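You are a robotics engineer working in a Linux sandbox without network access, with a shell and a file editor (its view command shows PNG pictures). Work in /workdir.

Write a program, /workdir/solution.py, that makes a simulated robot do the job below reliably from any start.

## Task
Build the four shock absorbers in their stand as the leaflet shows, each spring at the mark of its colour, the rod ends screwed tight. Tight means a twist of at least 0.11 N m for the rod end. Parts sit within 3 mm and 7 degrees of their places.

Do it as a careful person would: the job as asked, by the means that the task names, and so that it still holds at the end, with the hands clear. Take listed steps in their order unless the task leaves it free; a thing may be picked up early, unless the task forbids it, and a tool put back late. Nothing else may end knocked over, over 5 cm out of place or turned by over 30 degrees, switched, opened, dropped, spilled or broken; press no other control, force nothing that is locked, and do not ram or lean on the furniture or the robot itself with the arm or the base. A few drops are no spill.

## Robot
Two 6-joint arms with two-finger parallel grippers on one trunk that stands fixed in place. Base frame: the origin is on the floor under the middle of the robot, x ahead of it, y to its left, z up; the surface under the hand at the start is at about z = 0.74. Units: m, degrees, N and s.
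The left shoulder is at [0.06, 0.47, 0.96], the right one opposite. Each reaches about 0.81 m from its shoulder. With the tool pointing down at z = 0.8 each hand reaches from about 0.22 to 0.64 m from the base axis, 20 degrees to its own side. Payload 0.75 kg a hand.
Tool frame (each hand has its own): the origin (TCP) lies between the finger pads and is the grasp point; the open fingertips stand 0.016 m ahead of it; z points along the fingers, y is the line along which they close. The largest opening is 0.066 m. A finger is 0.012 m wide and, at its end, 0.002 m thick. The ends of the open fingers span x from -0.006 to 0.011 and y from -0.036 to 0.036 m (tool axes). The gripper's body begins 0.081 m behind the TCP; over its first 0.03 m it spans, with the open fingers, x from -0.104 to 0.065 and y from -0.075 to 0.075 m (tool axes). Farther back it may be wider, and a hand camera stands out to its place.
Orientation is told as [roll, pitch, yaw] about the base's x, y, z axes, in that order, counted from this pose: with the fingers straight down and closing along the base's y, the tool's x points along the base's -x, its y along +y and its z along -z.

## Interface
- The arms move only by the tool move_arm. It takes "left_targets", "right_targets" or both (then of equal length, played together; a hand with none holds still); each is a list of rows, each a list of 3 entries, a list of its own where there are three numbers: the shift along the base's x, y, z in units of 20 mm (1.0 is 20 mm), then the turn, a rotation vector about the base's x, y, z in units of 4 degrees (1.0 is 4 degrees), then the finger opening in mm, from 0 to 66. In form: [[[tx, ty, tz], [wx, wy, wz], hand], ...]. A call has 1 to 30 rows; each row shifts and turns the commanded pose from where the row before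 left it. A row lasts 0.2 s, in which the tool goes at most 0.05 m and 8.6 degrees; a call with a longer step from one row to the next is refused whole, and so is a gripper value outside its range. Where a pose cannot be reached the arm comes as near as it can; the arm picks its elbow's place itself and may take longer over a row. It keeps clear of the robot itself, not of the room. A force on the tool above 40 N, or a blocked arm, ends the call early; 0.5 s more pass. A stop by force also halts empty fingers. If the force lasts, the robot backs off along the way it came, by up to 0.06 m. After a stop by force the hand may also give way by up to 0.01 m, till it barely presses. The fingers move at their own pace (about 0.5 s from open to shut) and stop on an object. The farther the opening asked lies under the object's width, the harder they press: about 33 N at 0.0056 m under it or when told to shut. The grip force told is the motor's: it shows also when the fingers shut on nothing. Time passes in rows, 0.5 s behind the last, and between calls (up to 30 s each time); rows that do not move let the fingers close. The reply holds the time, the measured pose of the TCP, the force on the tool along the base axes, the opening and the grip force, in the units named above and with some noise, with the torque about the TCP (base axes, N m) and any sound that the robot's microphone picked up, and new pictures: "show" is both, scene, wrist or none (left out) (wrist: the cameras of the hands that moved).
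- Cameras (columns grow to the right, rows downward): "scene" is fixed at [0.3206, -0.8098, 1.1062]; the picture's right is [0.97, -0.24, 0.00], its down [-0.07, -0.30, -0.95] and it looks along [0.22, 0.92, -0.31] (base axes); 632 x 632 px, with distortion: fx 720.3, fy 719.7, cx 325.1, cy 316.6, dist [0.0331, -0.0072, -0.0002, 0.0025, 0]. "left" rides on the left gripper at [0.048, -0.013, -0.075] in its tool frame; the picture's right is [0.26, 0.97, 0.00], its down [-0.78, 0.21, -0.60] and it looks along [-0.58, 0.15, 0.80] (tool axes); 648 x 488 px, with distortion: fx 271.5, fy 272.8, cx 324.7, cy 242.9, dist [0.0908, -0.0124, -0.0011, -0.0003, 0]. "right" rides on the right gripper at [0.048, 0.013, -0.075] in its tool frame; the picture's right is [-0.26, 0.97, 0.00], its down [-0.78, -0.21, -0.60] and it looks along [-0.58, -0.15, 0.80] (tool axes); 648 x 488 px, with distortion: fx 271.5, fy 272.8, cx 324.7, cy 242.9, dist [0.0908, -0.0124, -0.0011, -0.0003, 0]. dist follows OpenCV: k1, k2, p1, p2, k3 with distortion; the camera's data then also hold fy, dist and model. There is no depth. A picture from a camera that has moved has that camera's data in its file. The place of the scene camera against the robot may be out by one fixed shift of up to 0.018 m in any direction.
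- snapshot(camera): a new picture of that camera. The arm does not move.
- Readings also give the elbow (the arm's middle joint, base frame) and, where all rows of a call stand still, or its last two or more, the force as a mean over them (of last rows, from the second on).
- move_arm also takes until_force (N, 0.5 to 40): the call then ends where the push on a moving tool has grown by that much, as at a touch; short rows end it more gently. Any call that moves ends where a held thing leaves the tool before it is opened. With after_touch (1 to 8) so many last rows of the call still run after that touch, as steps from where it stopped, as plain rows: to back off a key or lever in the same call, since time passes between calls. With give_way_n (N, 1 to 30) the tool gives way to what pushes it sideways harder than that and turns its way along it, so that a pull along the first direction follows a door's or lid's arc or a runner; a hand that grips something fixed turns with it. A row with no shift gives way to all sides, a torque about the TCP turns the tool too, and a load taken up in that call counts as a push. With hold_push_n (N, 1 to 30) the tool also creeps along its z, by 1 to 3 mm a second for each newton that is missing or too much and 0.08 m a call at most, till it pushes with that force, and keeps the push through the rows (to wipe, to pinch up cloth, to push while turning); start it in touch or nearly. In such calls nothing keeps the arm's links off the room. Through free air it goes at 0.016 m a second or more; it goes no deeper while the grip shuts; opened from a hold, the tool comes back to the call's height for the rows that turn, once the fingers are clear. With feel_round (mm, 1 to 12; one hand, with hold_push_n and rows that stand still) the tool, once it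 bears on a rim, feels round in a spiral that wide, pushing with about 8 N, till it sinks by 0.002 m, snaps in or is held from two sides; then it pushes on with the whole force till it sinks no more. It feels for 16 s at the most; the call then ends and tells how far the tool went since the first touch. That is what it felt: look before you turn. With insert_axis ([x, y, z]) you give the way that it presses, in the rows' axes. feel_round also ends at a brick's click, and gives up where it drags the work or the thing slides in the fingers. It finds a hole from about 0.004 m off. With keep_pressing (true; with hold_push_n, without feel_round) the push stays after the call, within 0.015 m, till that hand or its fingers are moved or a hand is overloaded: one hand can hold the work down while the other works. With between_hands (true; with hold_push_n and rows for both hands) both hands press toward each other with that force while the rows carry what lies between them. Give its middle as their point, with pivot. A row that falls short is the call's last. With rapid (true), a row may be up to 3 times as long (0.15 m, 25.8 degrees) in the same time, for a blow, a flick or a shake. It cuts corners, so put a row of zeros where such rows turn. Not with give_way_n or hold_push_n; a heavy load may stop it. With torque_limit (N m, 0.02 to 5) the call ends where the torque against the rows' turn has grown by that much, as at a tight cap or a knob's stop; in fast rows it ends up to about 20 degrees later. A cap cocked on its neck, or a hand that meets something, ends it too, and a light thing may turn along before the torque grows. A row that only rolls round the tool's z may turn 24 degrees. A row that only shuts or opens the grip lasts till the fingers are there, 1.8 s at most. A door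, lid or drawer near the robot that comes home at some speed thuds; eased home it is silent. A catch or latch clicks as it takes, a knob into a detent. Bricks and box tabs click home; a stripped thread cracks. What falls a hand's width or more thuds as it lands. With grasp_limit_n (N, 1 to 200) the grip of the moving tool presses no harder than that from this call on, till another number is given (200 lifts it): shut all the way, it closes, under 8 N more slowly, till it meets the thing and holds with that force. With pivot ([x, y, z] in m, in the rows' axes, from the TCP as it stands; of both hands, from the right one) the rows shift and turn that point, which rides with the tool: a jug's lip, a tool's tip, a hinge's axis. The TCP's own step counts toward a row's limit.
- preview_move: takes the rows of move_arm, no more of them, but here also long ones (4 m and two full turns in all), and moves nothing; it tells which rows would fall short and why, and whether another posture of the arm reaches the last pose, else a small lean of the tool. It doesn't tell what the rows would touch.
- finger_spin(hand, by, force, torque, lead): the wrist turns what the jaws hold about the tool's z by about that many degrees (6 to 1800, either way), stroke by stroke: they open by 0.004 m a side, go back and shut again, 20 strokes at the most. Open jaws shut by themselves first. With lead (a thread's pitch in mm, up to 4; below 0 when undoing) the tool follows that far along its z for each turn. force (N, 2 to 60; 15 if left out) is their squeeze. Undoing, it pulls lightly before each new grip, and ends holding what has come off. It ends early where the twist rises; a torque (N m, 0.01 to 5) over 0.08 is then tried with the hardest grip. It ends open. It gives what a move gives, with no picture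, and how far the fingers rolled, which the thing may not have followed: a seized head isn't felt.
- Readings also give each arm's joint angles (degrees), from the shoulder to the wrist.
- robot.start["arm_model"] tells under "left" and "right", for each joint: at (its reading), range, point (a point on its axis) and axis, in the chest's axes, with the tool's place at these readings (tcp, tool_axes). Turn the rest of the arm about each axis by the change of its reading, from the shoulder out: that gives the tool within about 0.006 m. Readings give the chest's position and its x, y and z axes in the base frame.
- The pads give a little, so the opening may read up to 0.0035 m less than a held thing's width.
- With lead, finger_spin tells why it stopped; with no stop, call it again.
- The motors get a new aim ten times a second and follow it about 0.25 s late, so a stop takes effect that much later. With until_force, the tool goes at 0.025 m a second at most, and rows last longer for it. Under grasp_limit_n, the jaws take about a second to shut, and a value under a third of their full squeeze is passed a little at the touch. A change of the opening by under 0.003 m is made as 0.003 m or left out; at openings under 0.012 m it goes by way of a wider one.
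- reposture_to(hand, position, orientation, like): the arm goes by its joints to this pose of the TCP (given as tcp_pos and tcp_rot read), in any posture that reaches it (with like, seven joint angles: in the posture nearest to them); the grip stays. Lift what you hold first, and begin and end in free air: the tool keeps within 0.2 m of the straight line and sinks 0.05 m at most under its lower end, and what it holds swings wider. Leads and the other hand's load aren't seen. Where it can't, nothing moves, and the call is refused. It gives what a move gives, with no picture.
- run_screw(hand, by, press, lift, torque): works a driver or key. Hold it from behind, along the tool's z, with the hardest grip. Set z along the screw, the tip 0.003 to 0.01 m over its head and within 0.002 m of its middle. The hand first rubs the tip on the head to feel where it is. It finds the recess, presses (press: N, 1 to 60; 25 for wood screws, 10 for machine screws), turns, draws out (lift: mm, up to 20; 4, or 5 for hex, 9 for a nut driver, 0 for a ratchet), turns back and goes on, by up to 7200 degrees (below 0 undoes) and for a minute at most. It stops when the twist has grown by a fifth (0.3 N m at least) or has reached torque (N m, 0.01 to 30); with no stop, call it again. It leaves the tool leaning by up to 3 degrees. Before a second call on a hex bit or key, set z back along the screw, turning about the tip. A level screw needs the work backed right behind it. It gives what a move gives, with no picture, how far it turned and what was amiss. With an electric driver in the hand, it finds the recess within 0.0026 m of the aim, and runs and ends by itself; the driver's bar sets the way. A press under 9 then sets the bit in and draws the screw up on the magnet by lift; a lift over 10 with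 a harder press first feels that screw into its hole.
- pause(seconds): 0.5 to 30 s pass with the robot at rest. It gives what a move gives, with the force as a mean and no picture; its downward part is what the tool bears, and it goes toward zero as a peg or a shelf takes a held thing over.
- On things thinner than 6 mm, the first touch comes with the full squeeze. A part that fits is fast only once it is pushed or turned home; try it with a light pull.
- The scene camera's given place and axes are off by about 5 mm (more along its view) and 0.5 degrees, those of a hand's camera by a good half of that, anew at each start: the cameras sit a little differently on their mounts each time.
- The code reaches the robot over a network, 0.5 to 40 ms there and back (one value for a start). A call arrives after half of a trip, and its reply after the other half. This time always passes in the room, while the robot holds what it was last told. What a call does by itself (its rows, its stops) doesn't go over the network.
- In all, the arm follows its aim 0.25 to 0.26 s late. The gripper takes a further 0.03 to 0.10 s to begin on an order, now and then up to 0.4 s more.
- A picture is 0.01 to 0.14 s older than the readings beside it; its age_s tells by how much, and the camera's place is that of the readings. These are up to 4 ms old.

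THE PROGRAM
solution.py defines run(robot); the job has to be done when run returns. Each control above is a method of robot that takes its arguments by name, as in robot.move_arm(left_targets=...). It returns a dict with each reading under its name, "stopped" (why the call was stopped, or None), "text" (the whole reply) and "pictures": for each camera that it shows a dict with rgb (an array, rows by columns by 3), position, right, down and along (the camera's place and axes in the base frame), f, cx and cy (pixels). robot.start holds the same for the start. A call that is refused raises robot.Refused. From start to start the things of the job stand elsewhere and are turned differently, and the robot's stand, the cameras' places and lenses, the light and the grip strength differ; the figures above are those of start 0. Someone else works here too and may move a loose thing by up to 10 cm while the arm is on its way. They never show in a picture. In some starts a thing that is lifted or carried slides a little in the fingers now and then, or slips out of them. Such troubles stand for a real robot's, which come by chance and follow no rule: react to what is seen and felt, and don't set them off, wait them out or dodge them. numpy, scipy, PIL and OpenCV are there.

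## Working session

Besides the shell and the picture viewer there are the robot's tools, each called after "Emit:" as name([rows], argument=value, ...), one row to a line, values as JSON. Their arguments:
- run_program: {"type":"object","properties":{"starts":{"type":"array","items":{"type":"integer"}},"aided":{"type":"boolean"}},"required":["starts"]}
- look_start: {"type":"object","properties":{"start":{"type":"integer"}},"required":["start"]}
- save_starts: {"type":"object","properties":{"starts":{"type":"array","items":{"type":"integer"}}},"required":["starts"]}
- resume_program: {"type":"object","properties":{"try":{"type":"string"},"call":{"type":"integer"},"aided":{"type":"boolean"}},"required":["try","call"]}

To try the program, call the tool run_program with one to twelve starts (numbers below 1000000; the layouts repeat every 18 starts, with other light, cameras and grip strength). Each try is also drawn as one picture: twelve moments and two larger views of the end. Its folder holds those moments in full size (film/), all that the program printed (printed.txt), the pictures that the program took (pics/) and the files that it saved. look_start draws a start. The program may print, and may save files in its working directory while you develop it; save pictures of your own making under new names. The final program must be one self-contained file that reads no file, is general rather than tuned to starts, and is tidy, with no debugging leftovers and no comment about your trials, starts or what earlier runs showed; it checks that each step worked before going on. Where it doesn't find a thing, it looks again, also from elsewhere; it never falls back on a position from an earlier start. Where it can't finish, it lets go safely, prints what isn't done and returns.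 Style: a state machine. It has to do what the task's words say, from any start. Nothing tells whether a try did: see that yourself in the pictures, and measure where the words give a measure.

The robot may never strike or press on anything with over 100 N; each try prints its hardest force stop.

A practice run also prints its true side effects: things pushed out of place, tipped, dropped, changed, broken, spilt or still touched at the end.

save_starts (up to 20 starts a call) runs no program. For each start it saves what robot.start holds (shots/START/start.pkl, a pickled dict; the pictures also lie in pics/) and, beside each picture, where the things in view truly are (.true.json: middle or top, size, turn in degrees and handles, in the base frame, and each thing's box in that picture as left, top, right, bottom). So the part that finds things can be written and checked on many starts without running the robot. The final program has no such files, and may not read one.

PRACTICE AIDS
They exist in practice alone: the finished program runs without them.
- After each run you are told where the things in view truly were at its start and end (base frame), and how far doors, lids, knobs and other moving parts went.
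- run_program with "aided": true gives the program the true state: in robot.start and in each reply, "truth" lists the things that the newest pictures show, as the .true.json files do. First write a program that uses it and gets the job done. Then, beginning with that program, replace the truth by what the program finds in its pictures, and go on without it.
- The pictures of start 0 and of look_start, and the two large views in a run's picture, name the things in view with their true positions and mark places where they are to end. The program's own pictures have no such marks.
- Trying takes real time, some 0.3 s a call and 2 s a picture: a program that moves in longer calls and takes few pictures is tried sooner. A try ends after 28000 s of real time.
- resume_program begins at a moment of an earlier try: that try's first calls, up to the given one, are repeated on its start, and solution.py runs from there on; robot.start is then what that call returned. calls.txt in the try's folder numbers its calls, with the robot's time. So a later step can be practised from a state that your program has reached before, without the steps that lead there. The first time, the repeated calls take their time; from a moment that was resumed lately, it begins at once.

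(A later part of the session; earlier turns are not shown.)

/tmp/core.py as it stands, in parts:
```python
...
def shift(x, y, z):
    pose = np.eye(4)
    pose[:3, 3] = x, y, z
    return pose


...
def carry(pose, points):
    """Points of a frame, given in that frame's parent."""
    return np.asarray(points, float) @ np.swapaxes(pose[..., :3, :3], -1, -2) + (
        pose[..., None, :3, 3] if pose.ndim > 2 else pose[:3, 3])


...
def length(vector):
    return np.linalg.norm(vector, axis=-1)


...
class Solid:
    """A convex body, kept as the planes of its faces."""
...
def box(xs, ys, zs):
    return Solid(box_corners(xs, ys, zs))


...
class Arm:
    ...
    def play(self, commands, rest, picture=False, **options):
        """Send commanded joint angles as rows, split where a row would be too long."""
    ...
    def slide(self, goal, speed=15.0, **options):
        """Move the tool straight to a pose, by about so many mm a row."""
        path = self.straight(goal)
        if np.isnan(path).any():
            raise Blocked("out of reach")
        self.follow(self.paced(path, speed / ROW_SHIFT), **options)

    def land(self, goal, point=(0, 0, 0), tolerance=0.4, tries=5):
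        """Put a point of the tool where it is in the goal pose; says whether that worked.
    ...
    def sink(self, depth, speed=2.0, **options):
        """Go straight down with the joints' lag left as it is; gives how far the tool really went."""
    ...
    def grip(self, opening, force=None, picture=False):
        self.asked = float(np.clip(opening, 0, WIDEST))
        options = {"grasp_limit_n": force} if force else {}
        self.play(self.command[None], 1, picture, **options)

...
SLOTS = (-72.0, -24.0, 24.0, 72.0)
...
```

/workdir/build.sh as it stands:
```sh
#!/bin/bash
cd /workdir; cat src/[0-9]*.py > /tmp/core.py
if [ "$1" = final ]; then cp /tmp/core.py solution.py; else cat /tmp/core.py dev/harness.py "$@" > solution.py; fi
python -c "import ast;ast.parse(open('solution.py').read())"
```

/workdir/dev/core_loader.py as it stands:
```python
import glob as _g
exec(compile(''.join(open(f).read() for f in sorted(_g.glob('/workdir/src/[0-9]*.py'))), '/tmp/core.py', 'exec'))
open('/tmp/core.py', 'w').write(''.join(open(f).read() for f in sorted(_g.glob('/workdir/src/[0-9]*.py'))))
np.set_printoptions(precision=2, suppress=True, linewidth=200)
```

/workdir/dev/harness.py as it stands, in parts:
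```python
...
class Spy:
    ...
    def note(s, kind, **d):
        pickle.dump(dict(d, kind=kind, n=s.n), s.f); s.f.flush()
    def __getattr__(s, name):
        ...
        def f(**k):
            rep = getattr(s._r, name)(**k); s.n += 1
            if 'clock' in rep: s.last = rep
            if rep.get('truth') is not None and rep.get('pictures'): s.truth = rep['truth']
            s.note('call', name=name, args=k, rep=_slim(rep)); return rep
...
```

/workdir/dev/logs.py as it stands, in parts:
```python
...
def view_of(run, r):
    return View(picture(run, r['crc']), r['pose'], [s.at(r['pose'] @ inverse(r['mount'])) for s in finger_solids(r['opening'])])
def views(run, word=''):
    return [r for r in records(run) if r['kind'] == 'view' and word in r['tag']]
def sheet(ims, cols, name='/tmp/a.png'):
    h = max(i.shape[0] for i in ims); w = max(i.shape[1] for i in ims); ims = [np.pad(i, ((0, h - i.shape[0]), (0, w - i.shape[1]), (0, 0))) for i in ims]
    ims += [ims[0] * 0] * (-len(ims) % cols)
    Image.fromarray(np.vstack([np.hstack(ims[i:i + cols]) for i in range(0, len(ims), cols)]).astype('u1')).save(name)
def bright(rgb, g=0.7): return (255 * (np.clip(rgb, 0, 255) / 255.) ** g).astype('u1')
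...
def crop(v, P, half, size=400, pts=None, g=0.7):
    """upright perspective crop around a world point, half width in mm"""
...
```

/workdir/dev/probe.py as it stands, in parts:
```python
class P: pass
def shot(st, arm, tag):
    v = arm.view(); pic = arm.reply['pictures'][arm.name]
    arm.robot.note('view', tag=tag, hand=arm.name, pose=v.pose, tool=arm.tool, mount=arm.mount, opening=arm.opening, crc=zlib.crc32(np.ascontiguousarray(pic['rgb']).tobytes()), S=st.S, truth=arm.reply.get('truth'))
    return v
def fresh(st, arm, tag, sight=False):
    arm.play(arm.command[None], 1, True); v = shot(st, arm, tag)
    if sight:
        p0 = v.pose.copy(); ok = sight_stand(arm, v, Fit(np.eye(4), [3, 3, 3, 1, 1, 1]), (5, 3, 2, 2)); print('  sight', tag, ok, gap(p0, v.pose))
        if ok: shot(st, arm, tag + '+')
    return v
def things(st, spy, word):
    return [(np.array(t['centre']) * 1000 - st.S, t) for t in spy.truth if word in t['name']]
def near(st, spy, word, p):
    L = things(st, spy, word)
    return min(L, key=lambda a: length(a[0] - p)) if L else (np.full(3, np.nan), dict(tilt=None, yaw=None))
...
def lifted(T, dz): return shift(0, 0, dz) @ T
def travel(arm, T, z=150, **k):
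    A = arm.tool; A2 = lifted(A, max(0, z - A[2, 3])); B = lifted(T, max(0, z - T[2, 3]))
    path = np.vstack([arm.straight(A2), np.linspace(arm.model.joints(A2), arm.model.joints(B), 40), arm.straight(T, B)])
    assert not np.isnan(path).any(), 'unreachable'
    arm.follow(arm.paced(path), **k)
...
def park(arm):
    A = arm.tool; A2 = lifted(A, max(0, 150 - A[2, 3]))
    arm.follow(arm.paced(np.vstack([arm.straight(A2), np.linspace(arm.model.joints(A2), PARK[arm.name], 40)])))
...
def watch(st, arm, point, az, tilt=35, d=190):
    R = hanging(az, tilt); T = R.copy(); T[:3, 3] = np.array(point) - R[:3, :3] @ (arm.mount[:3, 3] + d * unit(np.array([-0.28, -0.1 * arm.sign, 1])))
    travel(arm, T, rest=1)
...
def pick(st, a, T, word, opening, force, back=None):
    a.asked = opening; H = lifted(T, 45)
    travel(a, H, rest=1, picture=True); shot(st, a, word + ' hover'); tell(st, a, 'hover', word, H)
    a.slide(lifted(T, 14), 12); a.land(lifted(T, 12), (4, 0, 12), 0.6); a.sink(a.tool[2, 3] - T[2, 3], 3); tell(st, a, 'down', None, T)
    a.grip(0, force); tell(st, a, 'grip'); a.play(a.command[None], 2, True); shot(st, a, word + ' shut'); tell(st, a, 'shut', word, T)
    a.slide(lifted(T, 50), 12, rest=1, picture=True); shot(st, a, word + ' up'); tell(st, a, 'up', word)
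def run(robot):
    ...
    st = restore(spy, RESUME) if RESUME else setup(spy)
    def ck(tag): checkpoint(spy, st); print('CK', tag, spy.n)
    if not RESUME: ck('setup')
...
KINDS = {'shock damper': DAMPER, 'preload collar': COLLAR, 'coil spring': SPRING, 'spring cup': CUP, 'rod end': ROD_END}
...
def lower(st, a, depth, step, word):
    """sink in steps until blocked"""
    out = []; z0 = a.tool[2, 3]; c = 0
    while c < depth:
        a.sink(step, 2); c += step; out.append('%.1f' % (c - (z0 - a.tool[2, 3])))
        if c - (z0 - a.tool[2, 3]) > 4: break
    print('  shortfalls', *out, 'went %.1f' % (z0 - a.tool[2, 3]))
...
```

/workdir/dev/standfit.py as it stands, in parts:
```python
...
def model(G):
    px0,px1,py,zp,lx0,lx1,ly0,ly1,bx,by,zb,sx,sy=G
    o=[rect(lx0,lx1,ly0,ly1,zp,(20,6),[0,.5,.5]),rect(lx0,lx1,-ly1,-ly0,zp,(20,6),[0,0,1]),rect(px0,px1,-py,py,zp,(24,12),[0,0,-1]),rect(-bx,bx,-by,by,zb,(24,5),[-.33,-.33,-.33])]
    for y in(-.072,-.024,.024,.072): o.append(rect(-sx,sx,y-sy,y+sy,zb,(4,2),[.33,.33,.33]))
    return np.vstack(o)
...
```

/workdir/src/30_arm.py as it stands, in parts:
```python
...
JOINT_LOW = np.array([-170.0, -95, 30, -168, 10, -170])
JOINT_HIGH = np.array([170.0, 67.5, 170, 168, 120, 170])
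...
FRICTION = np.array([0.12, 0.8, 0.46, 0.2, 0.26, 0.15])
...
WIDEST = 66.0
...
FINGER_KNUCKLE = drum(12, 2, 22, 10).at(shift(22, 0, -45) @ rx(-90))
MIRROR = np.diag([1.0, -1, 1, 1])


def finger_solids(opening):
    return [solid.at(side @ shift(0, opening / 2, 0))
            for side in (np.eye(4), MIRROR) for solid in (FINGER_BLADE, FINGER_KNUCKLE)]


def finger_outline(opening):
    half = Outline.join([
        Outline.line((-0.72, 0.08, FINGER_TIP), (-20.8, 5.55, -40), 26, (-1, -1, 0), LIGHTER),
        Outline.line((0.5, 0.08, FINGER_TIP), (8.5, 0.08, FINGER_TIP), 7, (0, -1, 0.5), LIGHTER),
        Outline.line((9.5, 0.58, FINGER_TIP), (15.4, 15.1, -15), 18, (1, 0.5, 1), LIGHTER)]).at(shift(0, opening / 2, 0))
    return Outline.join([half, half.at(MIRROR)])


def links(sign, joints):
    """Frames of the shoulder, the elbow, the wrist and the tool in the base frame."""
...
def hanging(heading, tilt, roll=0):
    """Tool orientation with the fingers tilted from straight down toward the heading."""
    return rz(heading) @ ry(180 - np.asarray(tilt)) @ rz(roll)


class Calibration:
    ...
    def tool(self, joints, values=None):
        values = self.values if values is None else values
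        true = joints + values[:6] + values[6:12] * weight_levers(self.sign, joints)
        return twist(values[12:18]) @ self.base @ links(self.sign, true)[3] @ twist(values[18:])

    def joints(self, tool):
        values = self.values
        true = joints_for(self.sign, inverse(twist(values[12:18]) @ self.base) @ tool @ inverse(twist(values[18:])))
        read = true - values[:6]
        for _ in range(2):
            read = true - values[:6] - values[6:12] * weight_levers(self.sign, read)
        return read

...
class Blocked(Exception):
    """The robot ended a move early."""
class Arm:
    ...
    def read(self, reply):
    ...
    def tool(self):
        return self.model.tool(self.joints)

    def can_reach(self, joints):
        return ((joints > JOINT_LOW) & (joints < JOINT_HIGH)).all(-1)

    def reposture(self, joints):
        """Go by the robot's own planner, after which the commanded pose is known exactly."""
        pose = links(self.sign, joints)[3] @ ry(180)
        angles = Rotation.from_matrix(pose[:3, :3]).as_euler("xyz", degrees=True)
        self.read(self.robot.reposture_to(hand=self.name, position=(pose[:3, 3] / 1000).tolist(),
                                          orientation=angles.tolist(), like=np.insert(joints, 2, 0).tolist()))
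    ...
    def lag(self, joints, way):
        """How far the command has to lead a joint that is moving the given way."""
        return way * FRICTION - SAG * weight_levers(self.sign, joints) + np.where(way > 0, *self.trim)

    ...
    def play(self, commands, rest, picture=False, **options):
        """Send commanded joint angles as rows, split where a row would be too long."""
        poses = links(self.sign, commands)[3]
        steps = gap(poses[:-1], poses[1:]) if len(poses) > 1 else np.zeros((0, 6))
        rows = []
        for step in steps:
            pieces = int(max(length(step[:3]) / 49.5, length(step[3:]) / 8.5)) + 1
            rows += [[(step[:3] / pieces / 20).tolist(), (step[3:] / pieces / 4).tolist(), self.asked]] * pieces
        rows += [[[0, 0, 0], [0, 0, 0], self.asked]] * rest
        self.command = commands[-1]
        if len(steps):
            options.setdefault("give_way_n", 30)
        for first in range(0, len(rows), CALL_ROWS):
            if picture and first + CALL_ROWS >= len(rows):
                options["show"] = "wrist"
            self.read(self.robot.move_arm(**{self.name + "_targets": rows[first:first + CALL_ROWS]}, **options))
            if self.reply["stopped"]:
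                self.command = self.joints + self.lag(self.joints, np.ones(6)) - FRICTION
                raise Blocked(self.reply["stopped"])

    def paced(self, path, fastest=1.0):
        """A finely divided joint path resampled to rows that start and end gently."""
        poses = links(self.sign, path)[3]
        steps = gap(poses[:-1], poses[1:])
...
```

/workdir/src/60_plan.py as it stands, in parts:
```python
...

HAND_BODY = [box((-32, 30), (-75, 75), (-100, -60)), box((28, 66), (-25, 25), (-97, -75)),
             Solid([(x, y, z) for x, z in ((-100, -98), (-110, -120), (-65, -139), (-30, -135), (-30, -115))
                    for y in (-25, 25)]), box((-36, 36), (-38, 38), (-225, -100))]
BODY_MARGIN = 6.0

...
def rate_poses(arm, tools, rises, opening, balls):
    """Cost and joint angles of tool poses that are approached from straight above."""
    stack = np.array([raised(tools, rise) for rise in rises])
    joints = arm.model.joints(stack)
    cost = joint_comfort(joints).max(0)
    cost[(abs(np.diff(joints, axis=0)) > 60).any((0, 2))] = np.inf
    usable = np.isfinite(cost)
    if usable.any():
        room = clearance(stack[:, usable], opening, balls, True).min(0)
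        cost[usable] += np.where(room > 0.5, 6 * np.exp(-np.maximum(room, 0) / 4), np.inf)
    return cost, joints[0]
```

```bash
cd /workdir; python - <<'E'
s=open('src/30_arm.py').read()
s=s.replace('''                raise Blocked(self.reply["stopped"])
''','''                raise Blocked(self.reply["stopped"])
            if self.name + " hand out of reach" in self.reply["text"]:
                self.command = self.joints + self.lag(self.joints, np.ones(6)) - FRICTION
                raise Blocked("out of reach")
''')
s=s.replace('''    def can_reach(self, joints):
        return ((joints > JOINT_LOW) & (joints < JOINT_HIGH)).all(-1)
''','''    def can_reach(self, joints):
        return ((joints > JOINT_LOW) & (joints < JOINT_HIGH)).all(-1)

    def trunk_room(self, joints):
        """Room to spare between the hand and the robot's own cross bar."""
        points = carry(links(self.sign, joints)[3], HAND_POINTS)
        return length(np.maximum(points[..., ::2] - TRUNK_EDGE, 0)).min(-1) - 14
''')
s=s.replace('''MIRROR = np.diag([1.0, -1, 1, 1])
''','''MIRROR = np.diag([1.0, -1, 1, 1])
HAND_BODY = [box((-32, 30), (-75, 75), (-100, -60)), box((28, 66), (-25, 25), (-97, -75)),
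             Solid([(x, y, z) for x, z in ((-100, -98), (-110, -120), (-65, -139), (-30, -135), (-30, -115))
                    for y in (-25, 25)]), box((-36, 36), (-38, 38), (-225, -100))]
TRUNK_EDGE = np.array([174.0, 840.0])
''')
s=s.replace('''def finger_outline(opening):''','''HAND_POINTS = np.vstack([(solid.corners[:, None] + solid.corners).reshape(-1, 3) / 2 for solid in HAND_BODY]
                        + [solid.corners for solid in finger_solids(WIDEST)[::2]])
HAND_POINTS = np.unique(HAND_POINTS, axis=0)


def finger_outline(opening):''')
open('src/30_arm.py','w').write(s)
s=open('src/60_plan.py').read()
a=s.index('HAND_BODY = '); b=s.index('BODY_MARGIN = ')
s=s[:a]+s[b:]
s=s.replace('''        cost[usable] += np.where(room > 0.5,''','''        room = np.minimum(room, arm.trunk_room(joints[:, usable]).min(0))
        cost[usable] += np.where(room > 0.5,''')
open('src/60_plan.py','w').write(s)
E
cat > dev/p7.py <<'E'
RESUME = '/workdir/runs/017_start2/ck/0050.pkl'
def rod(st, a, tag):
    L = things(st, a.robot, 'rod end'); p = a.tool[:3, 3]
    if L:
        c, t = min(L, key=lambda o: length(o[0] - p)); d, u = near(st, a.robot, 'damper', p)
        print(tag, 'rod', c, 't', t['tilt'], 'y', t['yaw'], '| damper', d, u['tilt'], u['yaw'], '| tool', p, 'w %.1f' % a.opening, 'M', a.reply[a.name + '_moment'][2], *[a.reply[k] for k in a.reply if 'sound' in k or 'hear' in k])
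        return c, t
    print(tag, 'no rod end in truth', len(a.robot.truth))
def stage(st, spy, L, R, ck):
    for p in st.parts: p.kind = {k.name: k for k in KINDS.values()}[p.kind.name]
    y = SLOTS[2]; st.p.pose = shift(0, y, 9.5); a = R; a.asked = 30
    P = np.array([-94.4, -183, 0])
    travel(a, shift(*P) @ shift(0, 0, 55) @ hanging(0, 0), rest=1, picture=True); shot(st, a, 'rod hover'); c, t = rod(st, a, 'hover'); print(t)
    ck('hover')
    for k, (az, tilt) in enumerate(((40, 45), (80, 45))):
        watch(st, a, P + [0, 0, 12], az, tilt, 130); fresh(st, a, 'rod side')
    travel(a, shift(*P) @ shift(0, 0, 55) @ hanging(0, 0), rest=1)
    ck('hover2')
E
./build.sh dev/probe.py dev/p7.py
```

```text
(no output)
```

Emit:
resume_program(try="017_start2", call=50, aided=true)

```text
start 2: the program ran to its end; ended at 135 s after 6 calls; force stops 0; side effects: none; picture: runs/020_start2/film.png
truly, at the start (base frame, m): shock damper middle [0.439, 0.146, 0.766], turned -90.0 degrees; preload collar middle [0.308, 0.012, 0.753], turned 11.0 degrees; coil spring middle [0.515, -0.042, 0.778], turned -107.0 degrees; spring cup middle [0.327, -0.094, 0.756], turned 4.0 degrees; shock damper middle [0.439, 0.194, 0.766], turned -90.0 degrees; preload collar middle [0.327, 0.116, 0.753], turned 14.0 degrees; coil spring middle [0.523, -0.102, 0.778], turned 124.0 degrees; spring cup middle [0.33, -0.135, 0.756], turned 120.0 degrees; shock damper middle [0.439, 0.242, 0.766], turned -90.0 degrees; preload collar middle [0.358, 0.246, 0.753], turned -42.0 degrees; coil spring middle [0.462, -0.21, 0.778], turned -129.0 degrees; spring cup middle [0.384, -0.225, 0.756], turned 57.0 degrees; shock damper middle [0.439, 0.29, 0.766],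 turned -90.0 degrees; preload collar middle [0.291, 0.271, 0.753], turned 79.0 degrees; coil spring middle [0.455, -0.314, 0.769], turned 5.0 degrees; spring cup middle [0.562, -0.314, 0.747], turned -42.0 degrees
truly, at the end (base frame, m): shock damper middle [0.437, 0.035, 0.811], turned -90.0 degrees; preload collar middle [0.308, 0.012, 0.753], turned 11.0 degrees; spring cup middle [0.327, -0.094, 0.756], turned 4.0 degrees; shock damper middle [0.439, 0.194, 0.766], turned -90.0 degrees; preload collar middle [0.327, 0.116, 0.753], turned 14.0 degrees; coil spring middle [0.523, -0.102, 0.778], turned 124.0 degrees; spring cup middle [0.33, -0.135, 0.756], turned 120.0 degrees; shock damper middle [0.439, 0.242, 0.766], turned -90.0 degrees; preload collar middle [0.358, 0.246, 0.753], turned -42.0 degrees; coil spring middle [0.462, -0.21, 0.778], turned -129.0 degrees; spring cup middle [0.384, -0.225, 0.756], turned 57.0 degrees; shock damper middle [0.439, 0.29, 0.766], turned -90.0 degrees; preload collar middle [0.291, 0.271, 0.753], turned 79.0 degrees; coil spring middle [0.455, -0.314, 0.769], turned 5.0 degrees; spring cup middle [0.562, -0.314, 0.747], turned -42.0 degrees; rod end middle [0.321, -0.026, 0.754], turned -102.0 degrees
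hover rod [ -94.4 -183.    12. ] t 0 y -90.0 | damper [ 0.6 24.  62. ] 0 -90.0 | tool [ -94.61 -183.44   54.13] w 30.0 M -0.02
{'name': 'rod end', 'centre': [0.342, -0.172, 0.761], 'size': [0.012, 0.01, 0.024], 'yaw': -90.0, 'tilt': 0, 'foot_top_z': [0.749, 0.772]}
CK hover 51
CK hover2 56
CK end 56
```

```bash
cd /workdir; python - <<'E'
exec(open('dev/logs.py').read())
run='runs/020_start2'; ims=[]
for r in views(run):
    v=view_of(run,r); ims+= [cv2.resize(bright(v.rgb),(532,400)),crop(v,(-94.4,-183,12),22)]
sheet([np.hstack(ims[i:i+2]) for i in range(0,6,2)],1)
E
```

```text
(no output)
```

View /tmp/a.png

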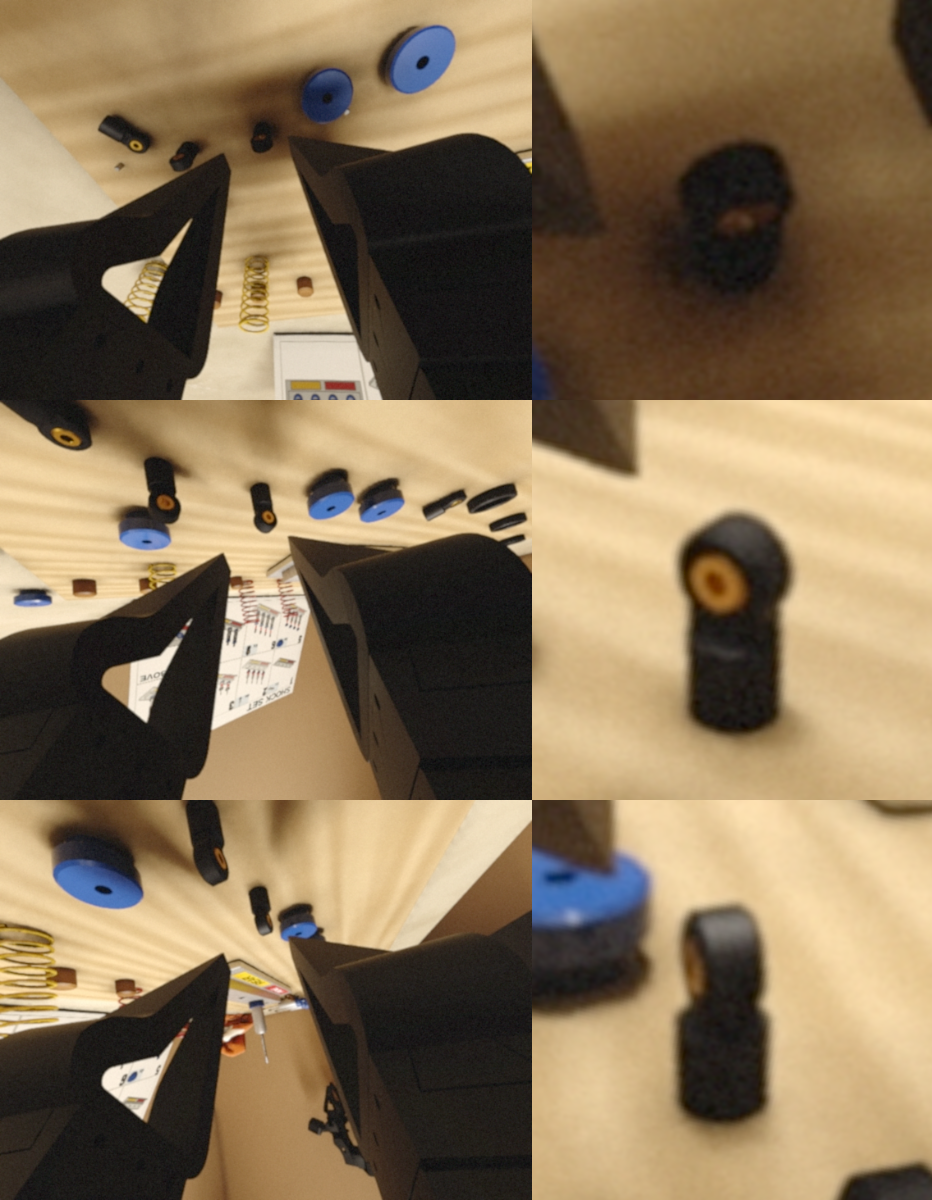

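```bash
cd /workdir; python - <<'E'
s=open('dev/p7.py').read()
s=s[:s.index('def stage')].replace('017_start2/ck/0050','020_start2/ck/0056')
open('dev/rodlib.py','w').write(s[s.index('def rod'):])
open('dev/p7.py','w').write("RESUME = '/workdir/runs/020_start2/ck/0056.pkl'\n"+'''
def stage(st, spy, L, R, ck):
    y = SLOTS[2]; a = R; a.asked = 24
    P = np.array([-94.4, -183, 0]); T = shift(*P) @ shift(0, 0, 13 + 15.9) @ hanging(90, 0) @ shift(-0.5, 0, 0)
    pick(st, a, T, 'rod end', 24, 25); rod(st, a, 'picked')
    C = shift(0, y, 115 + 28.9) @ hanging(90, 0) @ shift(-0.5, 0, 0); tip = (0.5, 0, 28.9)
    travel(a, lifted(C, 12), 170, rest=1); a.slide(lifted(C, 4), 4); a.land(lifted(C, 4), tip); fresh(st, a, 'above'); rod(st, a, 'above')
    watch(st, L, (0, y, 100), -70, 62, 190); fresh(st, L, 'side', True); rod(st, a, 'side')
    st.C = C; ck('above')
''')
E
./build.sh dev/probe.py dev/rodlib.py dev/p7.py
```

```text
(no output)
```

Emit:
resume_program(try="020_start2", call=56, aided=true)

```text
start 2: the program ran to its end; ended at 150 s after 8 calls; force stops 0; side effects: sh end2 is still touched; picture: runs/021_start2/film.png
truly, at the start (base frame, m): shock damper middle [0.439, 0.146, 0.766], turned -90.0 degrees; preload collar middle [0.308, 0.012, 0.753], turned 11.0 degrees; coil spring middle [0.515, -0.042, 0.778], turned -107.0 degrees; spring cup middle [0.327, -0.094, 0.756], turned 4.0 degrees; shock damper middle [0.439, 0.194, 0.766], turned -90.0 degrees; preload collar middle [0.327, 0.116, 0.753], turned 14.0 degrees; coil spring middle [0.523, -0.102, 0.778], turned 124.0 degrees; spring cup middle [0.33, -0.135, 0.756], turned 120.0 degrees; shock damper middle [0.439, 0.242, 0.766], turned -90.0 degrees; preload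 collar middle [0.358, 0.246, 0.753], turned -42.0 degrees; coil spring middle [0.462, -0.21, 0.778], turned -129.0 degrees; spring cup middle [0.384, -0.225, 0.756], turned 57.0 degrees; shock damper middle [0.439, 0.29, 0.766], turned -90.0 degrees; preload collar middle [0.291, 0.271, 0.753], turned 79.0 degrees; coil spring middle [0.455, -0.314, 0.769], turned 5.0 degrees; spring cup middle [0.562, -0.314, 0.747], turned -42.0 degrees
truly, at the end (base frame, m): shock damper middle [0.437, 0.035, 0.811], turned -90.0 degrees; preload collar middle [0.308, 0.012, 0.753], turned 11.0 degrees; spring cup middle [0.327, -0.094, 0.756], turned 4.0 degrees; shock damper middle [0.439, 0.194, 0.766], turned -90.0 degrees; preload collar middle [0.327, 0.116, 0.753], turned 14.0 degrees; coil spring middle [0.523, -0.102, 0.778], turned 124.0 degrees; spring cup middle [0.33, -0.135, 0.756], turned 120.0 degrees; shock damper middle [0.439, 0.242, 0.766], turned -90.0 degrees; preload collar middle [0.358, 0.246, 0.753], turned -42.0 degrees; coil spring middle [0.462, -0.21, 0.778], turned -129.0 degrees; spring cup middle [0.384, -0.225, 0.756], turned 57.0 degrees; shock damper middle [0.439, 0.29, 0.766], turned -90.0 degrees; preload collar middle [0.291, 0.271, 0.753], turned 79.0 degrees; coil spring middle [0.455, -0.314, 0.769], turned 5.0 degrees; spring cup middle [0.562, -0.314, 0.747], turned -42.0 degrees; rod end middle [0.321, -0.026, 0.754], turned -102.0 degrees
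hover t=139 n=57 r p=[ -95.03 -182.58   73.47] err=[-0.63 -0.08 -0.43 -0.11 -0.17  0.13] w=24.0 f=0.0 | rod end [-115.4  -37.     5. ] tilt 97 yaw -102.0
down t=146 n=61 r p=[ -94.32 -182.63   28.51] err=[ 0.08 -0.13 -0.39  0.1   0.15  0.2 ] w=24.0 f=0.1
grip t=147 n=62 r p=[ -94.53 -182.72   27.91] w=5.9 f=28.9
shut t=148 n=63 r p=[ -94.63 -182.82   27.81] err=[-0.23 -0.32 -1.09  0.11  0.15  0.2 ] w=5.9 f=28.9 | rod end [-115.4  -37.     5. ] tilt 97 yaw -102.0
up t=150 n=64 r p=[ -93.95 -182.74   79.97] w=5.9 f=28.8 | rod end [ -92.4 -183.    64. ] tilt 1 yaw -91.0
picked rod [ -92.4 -183.    64. ] t 1 y -91.0 | damper [ 0.6 24.  62. ] 0 -90.0 | tool [ -93.95 -182.74   79.97] w 5.9 M -0.06
Traceback (most recent call last):
  File "solution.py", line 943, in run
    try: stage(st, spy, st.arms['left'], st.arms['right'], ck)
         ~~~~~^^^^^^^^^^^^^^^^^^^^^^^^^^^^^^^^^^^^^^^^^^^^^^^^
  File "solution.py", line 998, in stage
    travel(a, lifted(C, 12), 170, rest=1); a.slide(lifted(C, 4), 4); a.land(lifted(C, 4), tip); fresh(st, a, 'above'); rod(st, a, 'above')
    ~~~~~~^^^^^^^^^^^^^^^^^^^^^^^^^^^^^^^
  File "solution.py", line 906, in travel
    assert not np.isnan(path).any(), 'unreachable'
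           ^^^^^^^^^^^^^^^^^^^^^^^^
AssertionError: unreachable

CK end 64
```

```bash
cd /workdir; cat > dev/p7.py <<'E'
RESUME = '/workdir/runs/021_start2/ck/0064.pkl'
def stage(st, spy, L, R, ck):
    y = SLOTS[2]; a = R
    P = np.array([-75, -10, 0]); T = shift(*P) @ shift(0, 0, 13 + 15.9) @ hanging(90, 0) @ shift(-0.5, 0, 0)
    travel(a, lifted(T, 30), 90); a.slide(lifted(T, 6), 8); a.land(lifted(T, 5), (0, 0, 28)); lower(st, a, 8, 1, 'rod'); fresh(st, a, 'set'); rod(st, a, 'set')
    a.grip(24); a.play(a.command[None], 2); a.slide(lifted(a.tool, 40), 10, rest=1, picture=True); c, t = rod(st, a, 'left standing'); park(a)
    a = L; T = shift(c[0], c[1], 13 + 15.9) @ hanging(-90, 0) @ shift(-0.5, 0, 0); ck('standing')
    pick(st, a, T, 'rod end', 24, 25); rod(st, a, 'picked')
    C = shift(0, y, 115 + 28.9) @ hanging(-90, 0) @ shift(-0.5, 0, 0); tip = (0.5, 0, 28.9)
    travel(a, lifted(C, 10), 155, rest=1); a.slide(lifted(C, 4), 4); a.land(lifted(C, 4), tip); fresh(st, a, 'above'); rod(st, a, 'above')
    watch(st, R, (0, y, 100), 80, 62, 200); fresh(st, R, 'side', True); rod(st, a, 'side')
    st.C = C; ck('above')
E
./build.sh dev/probe.py dev/rodlib.py dev/p7.py
```

```text
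(no output)
```

Emit:
resume_program(try="021_start2", call=64, aided=true)

```text
start 2: the program ran to its end; ended at 204 s after 33 calls; force stops 0; side effects: sh end2 is still touched; picture: runs/022_start2/film.png
truly, at the start (base frame, m): shock damper middle [0.439, 0.146, 0.766], turned -90.0 degrees; preload collar middle [0.308, 0.012, 0.753], turned 11.0 degrees; coil spring middle [0.515, -0.042, 0.778], turned -107.0 degrees; spring cup middle [0.327, -0.094, 0.756], turned 4.0 degrees; shock damper middle [0.439, 0.194, 0.766], turned -90.0 degrees; preload collar middle [0.327, 0.116, 0.753], turned 14.0 degrees; coil spring middle [0.523, -0.102, 0.778], turned 124.0 degrees; spring cup middle [0.33, -0.135, 0.756], turned 120.0 degrees; shock damper middle [0.439, 0.242, 0.766], turned -90.0 degrees; preload collar middle [0.358, 0.246, 0.753], turned -42.0 degrees; coil spring middle [0.462, -0.21, 0.778], turned -129.0 degrees; spring cup middle [0.384, -0.225, 0.756], turned 57.0 degrees; shock damper middle [0.439, 0.29, 0.766], turned -90.0 degrees; preload collar middle [0.291, 0.271, 0.753], turned 79.0 degrees; coil spring middle [0.455, -0.314, 0.769], turned 5.0 degrees; spring cup middle [0.562, -0.314, 0.747], turned -42.0 degrees
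truly, at the end (base frame, m): shock damper middle [0.437, 0.035, 0.811], turned -90.0 degrees; preload collar middle [0.308, 0.012, 0.753], turned 11.0 degrees; coil spring middle [0.515, -0.042, 0.778], turned -107.0 degrees; spring cup middle [0.327, -0.094, 0.756], turned 4.0 degrees; shock damper middle [0.439, 0.194, 0.766], turned -90.0 degrees; preload collar middle [0.327, 0.116, 0.753], turned 14.0 degrees; spring cup middle [0.33, -0.135, 0.756], turned 120.0 degrees; shock damper middle [0.439, 0.242, 0.766], turned -90.0 degrees; preload collar middle [0.358, 0.246, 0.753], turned -42.0 degrees; coil spring middle [0.462, -0.21, 0.778], turned -129.0 degrees; shock damper middle [0.439, 0.29, 0.766], turned -90.0 degrees; preload collar middle [0.291, 0.271, 0.753], turned 79.0 degrees; coil spring middle [0.455, -0.314, 0.769], turned 5.0 degrees; spring cup middle [0.562, -0.314, 0.747], turned -42.0 degrees; rod end middle [0.321, -0.026, 0.754], turned -102.0 degrees; rod end middle [0.437, 0.034, 0.879], turned -90.0 degrees
  shortfalls -0.7 -0.2 -1.4 -1.6 -1.1 -0.1 0.9 1.7 went 6.3
set rod [-75.4 -11.   12. ] t 0 y -90.0 | damper [ 0.6 24.  62. ] 0 -90.0 | tool [-75.06  -9.83  28.39] w 5.9 M 0.03
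left standing rod [-75.4 -11.   12. ] t 0 y -90.0 | damper [ 0.6 24.  62. ] 0 -90.0 | tool [-75.59 -11.71  61.68] w 23.9 M 0.01
CK standing 81
hover t=178 n=82 l p=[-76.37 -12.    74.32] err=[-0.97 -0.5   0.42  0.2  -0.26 -0.11] w=23.6 f=0.0 | rod end [nan nan nan] tilt None yaw None
down t=185 n=86 l p=[-75.85 -10.67  28.41] err=[-0.45  0.83 -0.49  0.25  0.05  0.27] w=23.6 f=0.1
grip t=186 n=87 l p=[-75.85 -10.67  27.22] w=5.9 f=27.2
shut t=187 n=88 l p=[-75.84 -10.67  27.22] err=[-0.44  0.83 -1.68  0.25  0.05  0.17] w=5.9 f=27.1 | rod end [-75.4 -12.   12. ] tilt 0 yaw -90.0
up t=189 n=89 l p=[-75.12 -11.73  77.63] w=5.9 f=27.2 | rod end [-75.4 -13.   62. ] tilt 0 yaw -90.0
picked rod [-75.4 -13.   62. ] t 0 y -90.0 | damper [ 0.6 24.  62. ] 0 -90.0 | tool [-75.12 -11.73  77.63] w 5.9 M 0.0
above rod [  0.6  22.  131. ] t 0 y -90.0 | damper [ 0.6 24.  62. ] 0 -90.0 | tool [  0.28  23.94 146.5 ] w 5.9 M 0.01
  sight side True [ 0.38 -5.17 -1.29  0.69  0.1   0.18]
side rod [  0.6  23.  130. ] t 0 y -90.0 | damper [ 0.6 24.  62. ] 0 -90.0 | tool [  0.28  23.94 146.5 ] w 5.9 M 0.01
CK above 97
CK end 97
```

```bash
cd /workdir; sed -i "s/if rep.get('truth') is not None and rep.get('pictures'): s.truth/if rep.get('truth') is not None: s.truth/" dev/harness.py
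cat > dev/p7.py <<'E'
RESUME = '/workdir/runs/022_start2/ck/0097.pkl'
def turn(a, deg, dz=0, **k):
    n = int(np.ceil(abs(deg) / 8)); rows = [[[0, 0, dz / 20 / n], [0, 0, 0], a.asked]] * n
    q0 = a.joints; d = a.model.joints(lifted(a.tool, dz)) - a.model.joints(a.tool); d[5] += a.sign * deg
    a.play(a.command + np.linspace(0, 1, n + 1)[:, None] * d, 1, **k)
def stage(st, spy, L, R, ck):
    y = SLOTS[2]; a = L; C = shift(0, 1.3, 0) @ st.C; tip = (0.5, 0, 28.9)
    a.land(lifted(C, 3), tip); rod(st, a, 'above'); fresh(st, R, 'side'); rod(st, a, 'above')
    for k in range(6):
        a.sink(1.5); rod(st, a, 'sink%d' % k)
    fresh(st, R, 'side'); ck('on')
    for k in range(3):
        turn(a, 50, -0.3); rod(st, a, 'turn%d q6=%.0f' % (k, a.joints[5]))
    fresh(st, R, 'side'); ck('turned')
    a.grip(18); a.play(a.command[None], 3); fresh(st, R, 'side'); rod(st, a, 'open')
E
./build.sh dev/probe.py dev/rodlib.py dev/p7.py
```

```text
(no output)
```

Emit:
resume_program(try="022_start2", call=97, aided=true)

```text
start 2: the program ran to its end; ended at 224 s after 15 calls; force stops 0; side effects: sh end2 is still touched; picture: runs/023_start2/film.png
truly, at the start (base frame, m): shock damper middle [0.439, 0.146, 0.766], turned -90.0 degrees; preload collar middle [0.308, 0.012, 0.753], turned 11.0 degrees; coil spring middle [0.515, -0.042, 0.778], turned -107.0 degrees; spring cup middle [0.327, -0.094, 0.756], turned 4.0 degrees; shock damper middle [0.439, 0.194, 0.766], turned -90.0 degrees; preload collar middle [0.327, 0.116, 0.753], turned 14.0 degrees; coil spring middle [0.523, -0.102, 0.778], turned 124.0 degrees; spring cup middle [0.33, -0.135, 0.756], turned 120.0 degrees; shock damper middle [0.439, 0.242, 0.766], turned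 -90.0 degrees; preload collar middle [0.358, 0.246, 0.753], turned -42.0 degrees; coil spring middle [0.462, -0.21, 0.778], turned -129.0 degrees; spring cup middle [0.384, -0.225, 0.756], turned 57.0 degrees; shock damper middle [0.439, 0.29, 0.766], turned -90.0 degrees; preload collar middle [0.291, 0.271, 0.753], turned 79.0 degrees; coil spring middle [0.455, -0.314, 0.769], turned 5.0 degrees; spring cup middle [0.562, -0.314, 0.747], turned -42.0 degrees
truly, at the end (base frame, m): shock damper middle [0.436, 0.036, 0.812], turned -90.0 degrees; preload collar middle [0.308, 0.012, 0.753], turned 11.0 degrees; coil spring middle [0.515, -0.042, 0.778], turned -107.0 degrees; spring cup middle [0.327, -0.094, 0.756], turned 4.0 degrees; shock damper middle [0.439, 0.194, 0.766], turned -90.0 degrees; preload collar middle [0.327, 0.116, 0.753], turned 14.0 degrees; spring cup middle [0.33, -0.135, 0.756], turned 120.0 degrees; shock damper middle [0.439, 0.242, 0.766], turned -90.0 degrees; preload collar middle [0.358, 0.246, 0.753], turned -42.0 degrees; coil spring middle [0.462, -0.21, 0.778], turned -129.0 degrees; shock damper middle [0.439, 0.29, 0.766], turned -90.0 degrees; preload collar middle [0.291, 0.271, 0.753], turned 79.0 degrees; coil spring middle [0.455, -0.314, 0.769], turned 5.0 degrees; spring cup middle [0.562, -0.314, 0.747], turned -42.0 degrees; rod end middle [0.321, -0.026, 0.754], turned -102.0 degrees; rod end middle [0.436, 0.038, 0.872], turned 136.0 degrees
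above rod [-115.4  -37.     5. ] t 97 y -102.0 | damper [ 0.6 24.  62. ] 0 -90.0 | tool [ -0.24  24.52 147.04] w 5.9 M 0.03
above rod [-115.4  -37.     5. ] t 97 y -102.0 | damper [ 0.6 24.  62. ] 0 -90.0 | tool [ -0.24  24.52 147.04] w 5.9 M 0.03
sink0 rod [-115.4  -37.     5. ] t 97 y -102.0 | damper [ 0.6 24.  62. ] 0 -90.0 | tool [ -0.14  24.54 144.24] w 5.9 M -0.01
sink1 rod [-115.4  -37.     5. ] t 97 y -102.0 | damper [ 0.6 24.  62. ] 0 -90.0 | tool [ -0.36  24.95 142.63] w 5.9 M -0.02
sink2 rod [-115.4  -37.     5. ] t 97 y -102.0 | damper [ 0.6 24.  63. ] 0 -90.0 | tool [  0.05  24.76 140.74] w 5.9 M 0.01
sink3 rod [-115.4  -37.     5. ] t 97 y -102.0 | damper [ 0.6 24.  63. ] 0 -90.0 | tool [ -0.26  25.05 139.76] w 5.9 M 0.02
sink4 rod [-115.4  -37.     5. ] t 97 y -102.0 | damper [ 0.6 24.  63. ] 0 -90.0 | tool [ -0.06  25.06 138.26] w 5.9 M -0.01
sink5 rod [-115.4  -37.     5. ] t 97 y -102.0 | damper [ 0.6 24.  63. ] 0 -90.0 | tool [  0.64  24.68 138.02] w 5.9 M 0.0
CK on 109
turn0 q6=-91 rod [-115.4  -37.     5. ] t 97 y -102.0 | damper [ 0.6 24.  62. ] 0 -90.0 | tool [  1.13  25.17 138.05] w 5.9 M 0.02
turn1 q6=-141 rod [-115.4  -37.     5. ] t 97 y -102.0 | damper [-0.4 25.  63. ] 1 -90.0 | tool [  0.84  25.79 138.2 ] w 5.9 M 0.04
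Traceback (most recent call last):
  File "solution.py", line 943, in run
    try: stage(st, spy, st.arms['left'], st.arms['right'], ck)
         ~~~~~^^^^^^^^^^^^^^^^^^^^^^^^^^^^^^^^^^^^^^^^^^^^^^^^
  File "solution.py", line 1003, in stage
    turn(a, 50, -0.3); rod(st, a, 'turn%d q6=%.0f' % (k, a.joints[5]))
    ~~~~^^^^^^^^^^^^^
  File "solution.py", line 995, in turn
    a.play(a.command + np.linspace(0, 1, n + 1)[:, None] * d, 1, **k)
    ~~~~~~^^^^^^^^^^^^^^^^^^^^^^^^^^^^^^^^^^^^^^^^^^^^^^^^^^^^^^^^^^^
  File "solution.py", line 545, in play
    raise Blocked("out of reach")
sol.Blocked: out of reach

CK end 112
```

```bash
cd /workdir; cat >> dev/rodlib.py <<'E'
def turn(a, deg, dz=0, **k):
    n = int(np.ceil(abs(deg) / 8))
    d = a.model.joints(lifted(a.tool, dz)) - a.model.joints(a.tool); d[5] += a.sign * deg
    a.play(a.command + np.linspace(0, 1, n + 1)[:, None] * d, 1, **k)
def extra(r): return [l for l in r['text'].split('\n') if not l.startswith(('left_', 'right_', 'chest', 'clock'))]
E
cat > dev/p7.py <<'E'
RESUME = '/workdir/runs/023_start2/ck/0109.pkl'
def stage(st, spy, L, R, ck):
    a = L; fresh(st, a, 'own'); rod(st, a, 'on')
    for k in range(8):
        r = spy.finger_spin(hand='left', by=360, force=15, torque=0.13, lead=0.7); a.read(r); rod(st, a, 'spin t=%.0f q6=%.0f' % (r['clock'], a.joints[5])); print(extra(r))
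        pic = spy.snapshot(camera='right')['pictures']['right']; spy.note('snap', crc=zlib.crc32(np.ascontiguousarray(pic['rgb']).tobytes())); spy.snapshot(camera='left')
        if 'twist' in r['text'] and k > 1: break
E
./build.sh dev/probe.py dev/rodlib.py dev/p7.py
```

```text
(no output)
```

Emit:
resume_program(try="023_start2", call=109, aided=true)

```text
start 2: the program ran to its end; ended at 260 s after 25 calls; force stops 0; side effects: sh end2 is still touched; picture: runs/024_start2/film.png
truly, at the start (base frame, m): shock damper middle [0.439, 0.146, 0.766], turned -90.0 degrees; preload collar middle [0.308, 0.012, 0.753], turned 11.0 degrees; coil spring middle [0.515, -0.042, 0.778], turned -107.0 degrees; spring cup middle [0.327, -0.094, 0.756], turned 4.0 degrees; shock damper middle [0.439, 0.194, 0.766], turned -90.0 degrees; preload collar middle [0.327, 0.116, 0.753], turned 14.0 degrees; coil spring middle [0.523, -0.102, 0.778], turned 124.0 degrees; spring cup middle [0.33, -0.135, 0.756], turned 120.0 degrees; shock damper middle [0.439, 0.242, 0.766], turned -90.0 degrees; preload collar middle [0.358, 0.246, 0.753], turned -42.0 degrees; coil spring middle [0.462, -0.21, 0.778], turned -129.0 degrees; spring cup middle [0.384, -0.225, 0.756], turned 57.0 degrees; shock damper middle [0.439, 0.29, 0.766], turned -90.0 degrees; preload collar middle [0.291, 0.271, 0.753], turned 79.0 degrees; coil spring middle [0.455, -0.314, 0.769], turned 5.0 degrees; spring cup middle [0.562, -0.314, 0.747], turned -42.0 degrees
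truly, at the end (base frame, m): shock damper middle [0.437, 0.035, 0.811], turned -90.0 degrees; preload collar middle [0.308, 0.012, 0.753], turned 11.0 degrees; coil spring middle [0.515, -0.042, 0.778], turned -107.0 degrees; spring cup middle [0.327, -0.094, 0.756], turned 4.0 degrees; shock damper middle [0.439, 0.194, 0.766], turned -90.0 degrees; preload collar middle [0.327, 0.116, 0.753], turned 14.0 degrees; spring cup middle [0.33, -0.135, 0.756], turned 120.0 degrees; shock damper middle [0.439, 0.242, 0.766], turned -90.0 degrees; preload collar middle [0.358, 0.246, 0.753], turned -42.0 degrees; coil spring middle [0.462, -0.21, 0.778], turned -129.0 degrees; shock damper middle [0.439, 0.29, 0.766], turned -90.0 degrees; preload collar middle [0.291, 0.271, 0.753], turned 79.0 degrees; coil spring middle [0.455, -0.314, 0.769], turned 5.0 degrees; spring cup middle [0.562, -0.314, 0.747], turned -42.0 degrees; rod end middle [0.321, -0.026, 0.754], turned -102.0 degrees; rod end middle [0.437, 0.035, 0.872], turned 136.0 degrees
on rod [  0.6  24.  123. ] t 0 y -90.0 | damper [ 0.6 24.  63. ] 0 -90.0 | tool [  0.64  24.68 138.12] w 5.9 M 0.02
spin t=245 q6=-175 rod [  0.6  24.  123. ] t 0 y 136.0 | damper [ 0.6 24.  62. ] 0 -90.0 | tool [ -7.48  39.38 141.87] w 0.0 M 0.01
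['fingers rolled: 111.0', 'strokes: 3', 'stopped: the grip shut on nothing']
spin t=247 q6=-175 rod [  0.6  24.  123. ] t 0 y 136.0 | damper [ 0.6 24.  62. ] 0 -90.0 | tool [ -7.58  39.48 141.47] w 0.0 M -0.01
['fingers rolled: 0.0', 'strokes: 0', 'stopped: the jaws are shut, and hold nothing']
spin t=249 q6=-175 rod [  0.6  24.  123. ] t 0 y 136.0 | damper [ 0.6 24.  62. ] 0 -90.0 | tool [ -7.59  39.78 141.37] w 0.0 M -0.01
['fingers rolled: 0.0', 'strokes: 0', 'stopped: the jaws are shut, and hold nothing']
spin t=251 q6=-175 rod [  0.6  24.  123. ] t 0 y 136.0 | damper [ 0.6 24.  62. ] 0 -90.0 | tool [ -7.69  39.78 141.08] w 0.0 M -0.02
['fingers rolled: 0.0', 'strokes: 0', 'stopped: the jaws are shut, and hold nothing']
spin t=253 q6=-175 rod [  0.6  24.  123. ] t 0 y 136.0 | damper [ 0.6 24.  62. ] 0 -90.0 | tool [ -7.79  39.88 140.98] w 0.0 M -0.01
['fingers rolled: 0.0', 'strokes: 0', 'stopped: the jaws are shut, and hold nothing']
spin t=255 q6=-175 rod [  0.6  24.  123. ] t 0 y 136.0 | damper [ 0.6 24.  62. ] 0 -90.0 | tool [ -8.09  39.68 140.98] w 0.0 M 0.0
['fingers rolled: 0.0', 'strokes: 0', 'stopped: the jaws are shut, and hold nothing']
spin t=258 q6=-175 rod [  0.6  24.  123. ] t 0 y 136.0 | damper [ 0.6 24.  62. ] 0 -90.0 | tool [ -8.09  39.68 140.88] w 0.0 M 0.03
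['fingers rolled: 0.0', 'strokes: 0', 'stopped: the jaws are shut, and hold nothing']
spin t=260 q6=-175 rod [  0.6  24.  123. ] t 0 y 136.0 | damper [ 0.6 24.  62. ] 0 -90.0 | tool [ -8.09  39.68 140.78] w 0.0 M 0.02
['fingers rolled: 0.0', 'strokes: 0', 'stopped: the jaws are shut, and hold nothing']
CK end 134
```

```bash
cd /workdir; cat > dev/p7.py <<'E'
RESUME = '/workdir/runs/023_start2/ck/0109.pkl'
def stage(st, spy, L, R, ck):
    a = L; fresh(st, a, 'own'); rod(st, a, 'on')
    for k in range(12):
        a.grip(20); a.play(a.command[None], 1); turn(a, -180); a.grip(0, 25)
        q = a.joints[5]; turn(a, 180, -0.3); c, t = rod(st, a, 's%d dq=%.0f' % (k, a.joints[5] - q)); ck('s')
        if k % 4 == 3: fresh(st, R, 'side'); fresh(st, a, 'own')
        if abs((t['yaw'] + 90 + 90) % 180 - 90) > 20 or abs(a.joints[5] - q) < 170: break
    fresh(st, R, 'side')
E
sed -i "s/def ck(tag): checkpoint(spy, st); print('CK', tag, spy.n)/def ck(tag): checkpoint(spy, st); print('CK', tag, spy.n, end='; ')/" dev/probe.py
./build.sh dev/probe.py dev/rodlib.py dev/p7.py
```

```text
(no output)
```

Emit:
resume_program(try="023_start2", call=109, aided=true)

```text
start 2: the program ran to its end; ended at 394 s after 68 calls; force stops 0; side effects: sh end2 is still touched; picture: runs/025_start2/film.png
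truly, at the start (base frame, m): shock damper middle [0.439, 0.146, 0.766], turned -90.0 degrees; preload collar middle [0.308, 0.012, 0.753], turned 11.0 degrees; coil spring middle [0.515, -0.042, 0.778], turned -107.0 degrees; spring cup middle [0.327, -0.094, 0.756], turned 4.0 degrees; shock damper middle [0.439, 0.194, 0.766], turned -90.0 degrees; preload collar middle [0.327, 0.116, 0.753], turned 14.0 degrees; coil spring middle [0.523, -0.102, 0.778], turned 124.0 degrees; spring cup middle [0.33, -0.135, 0.756], turned 120.0 degrees; shock damper middle [0.439, 0.242, 0.766], turned -90.0 degrees; preload collar middle [0.358, 0.246, 0.753], turned -42.0 degrees; coil spring middle [0.462, -0.21, 0.778], turned -129.0 degrees; spring cup middle [0.384, -0.225, 0.756], turned 57.0 degrees; shock damper middle [0.439, 0.29, 0.766], turned -90.0 degrees; preload collar middle [0.291, 0.271, 0.753], turned 79.0 degrees; coil spring middle [0.455, -0.314, 0.769], turned 5.0 degrees; spring cup middle [0.562, -0.314, 0.747], turned -42.0 degrees
truly, at the end (base frame, m): shock damper middle [0.437, 0.039, 0.816], turned -97.0 degrees; preload collar middle [0.308, 0.012, 0.753], turned 11.0 degrees; coil spring middle [0.515, -0.042, 0.778], turned -107.0 degrees; spring cup middle [0.327, -0.094, 0.756], turned 4.0 degrees; shock damper middle [0.439, 0.194, 0.766], turned -90.0 degrees; preload collar middle [0.327, 0.116, 0.753], turned 14.0 degrees; spring cup middle [0.33, -0.135, 0.756], turned 120.0 degrees; shock damper middle [0.439, 0.242, 0.766], turned -90.0 degrees; preload collar middle [0.358, 0.246, 0.753], turned -42.0 degrees; coil spring middle [0.462, -0.21, 0.778], turned -129.0 degrees; shock damper middle [0.439, 0.29, 0.766], turned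 -90.0 degrees; preload collar middle [0.291, 0.271, 0.753], turned 79.0 degrees; coil spring middle [0.455, -0.314, 0.769], turned 5.0 degrees; spring cup middle [0.562, -0.314, 0.747], turned -42.0 degrees; rod end middle [0.321, -0.026, 0.754], turned -102.0 degrees; rod end middle [0.437, 0.044, 0.872], turned -83.0 degrees
on rod [  0.6  24.  123. ] t 0 y -90.0 | damper [ 0.6 24.  63. ] 0 -90.0 | tool [  0.64  24.68 138.12] w 5.9 M 0.03
s0 dq=-180 rod [  0.6  33.  125. ] t 5 y 89.0 | damper [ 0.6 28.  66. ] 5 -93.0 | tool [  0.6   26.88 130.78] w 9.5 M 0.03
CK s 115; s1 dq=-180 rod [  0.6  33.  126. ] t 5 y -90.0 | damper [ 0.6 28.  66. ] 5 -91.0 | tool [  1.    27.34 132.62] w 9.5 M 0.0
CK s 120; s2 dq=-180 rod [  0.6  34.  127. ] t 5 y 90.0 | damper [ 0.6 28.  68. ] 5 -93.0 | tool [  0.4   26.76 132.9 ] w 9.5 M -0.01
CK s 125; s3 dq=-180 rod [  1.6  32.  124. ] t 4 y -89.0 | damper [ 0.6 27.  66. ] 4 -94.0 | tool [  1.41  26.67 132.28] w 9.5 M -0.01
CK s 130; s4 dq=-180 rod [  1.6  33.  122. ] t 5 y 91.0 | damper [ 0.6 28.  64. ] 5 -93.0 | tool [  1.3   27.06 130.5 ] w 9.5 M 0.06
CK s 137; s5 dq=-180 rod [  0.6  34.  124. ] t 6 y -90.0 | damper [ 0.6 29.  66. ] 6 -93.0 | tool [  0.9   26.97 130.9 ] w 9.5 M 0.01
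CK s 142; s6 dq=-180 rod [  1.6  34.  122. ] t 6 y 91.0 | damper [ 0.6 28.  64. ] 6 -92.0 | tool [  1.09  27.45 130.52] w 9.5 M -0.01
CK s 147; s7 dq=-180 rod [  1.6  34.  121. ] t 5 y -89.0 | damper [ 0.6 28.  63. ] 5 -92.0 | tool [  1.68  27.86 130.9 ] w 9.5 M 0.01
CK s 152; s8 dq=-179 rod [  1.6  33.  120. ] t 5 y 92.0 | damper [ 0.6 28.  63. ] 5 -91.0 | tool [  1.9   27.07 131.28] w 9.5 M 0.04
CK s 159; s9 dq=-180 rod [  1.6  34.  120. ] t 6 y -89.0 | damper [ 0.6 29.  63. ] 6 -91.0 | tool [  1.48  27.95 130.62] w 9.5 M -0.02
CK s 164; s10 dq=-180 rod [ -0.4  34.  120. ] t 5 y 90.0 | damper [-0.4 29.  64. ] 6 -92.0 | tool [  0.18  27.77 128.14] w 9.5 M -0.01
CK s 169; s11 dq=-179 rod [ -0.4  33.  123. ] t 5 y -83.0 | damper [ 0.6 28.  67. ] 5 -97.0 | tool [  0.1   27.65 130.95] w 9.5 M 0.16
CK s 174; CK end 177;
```

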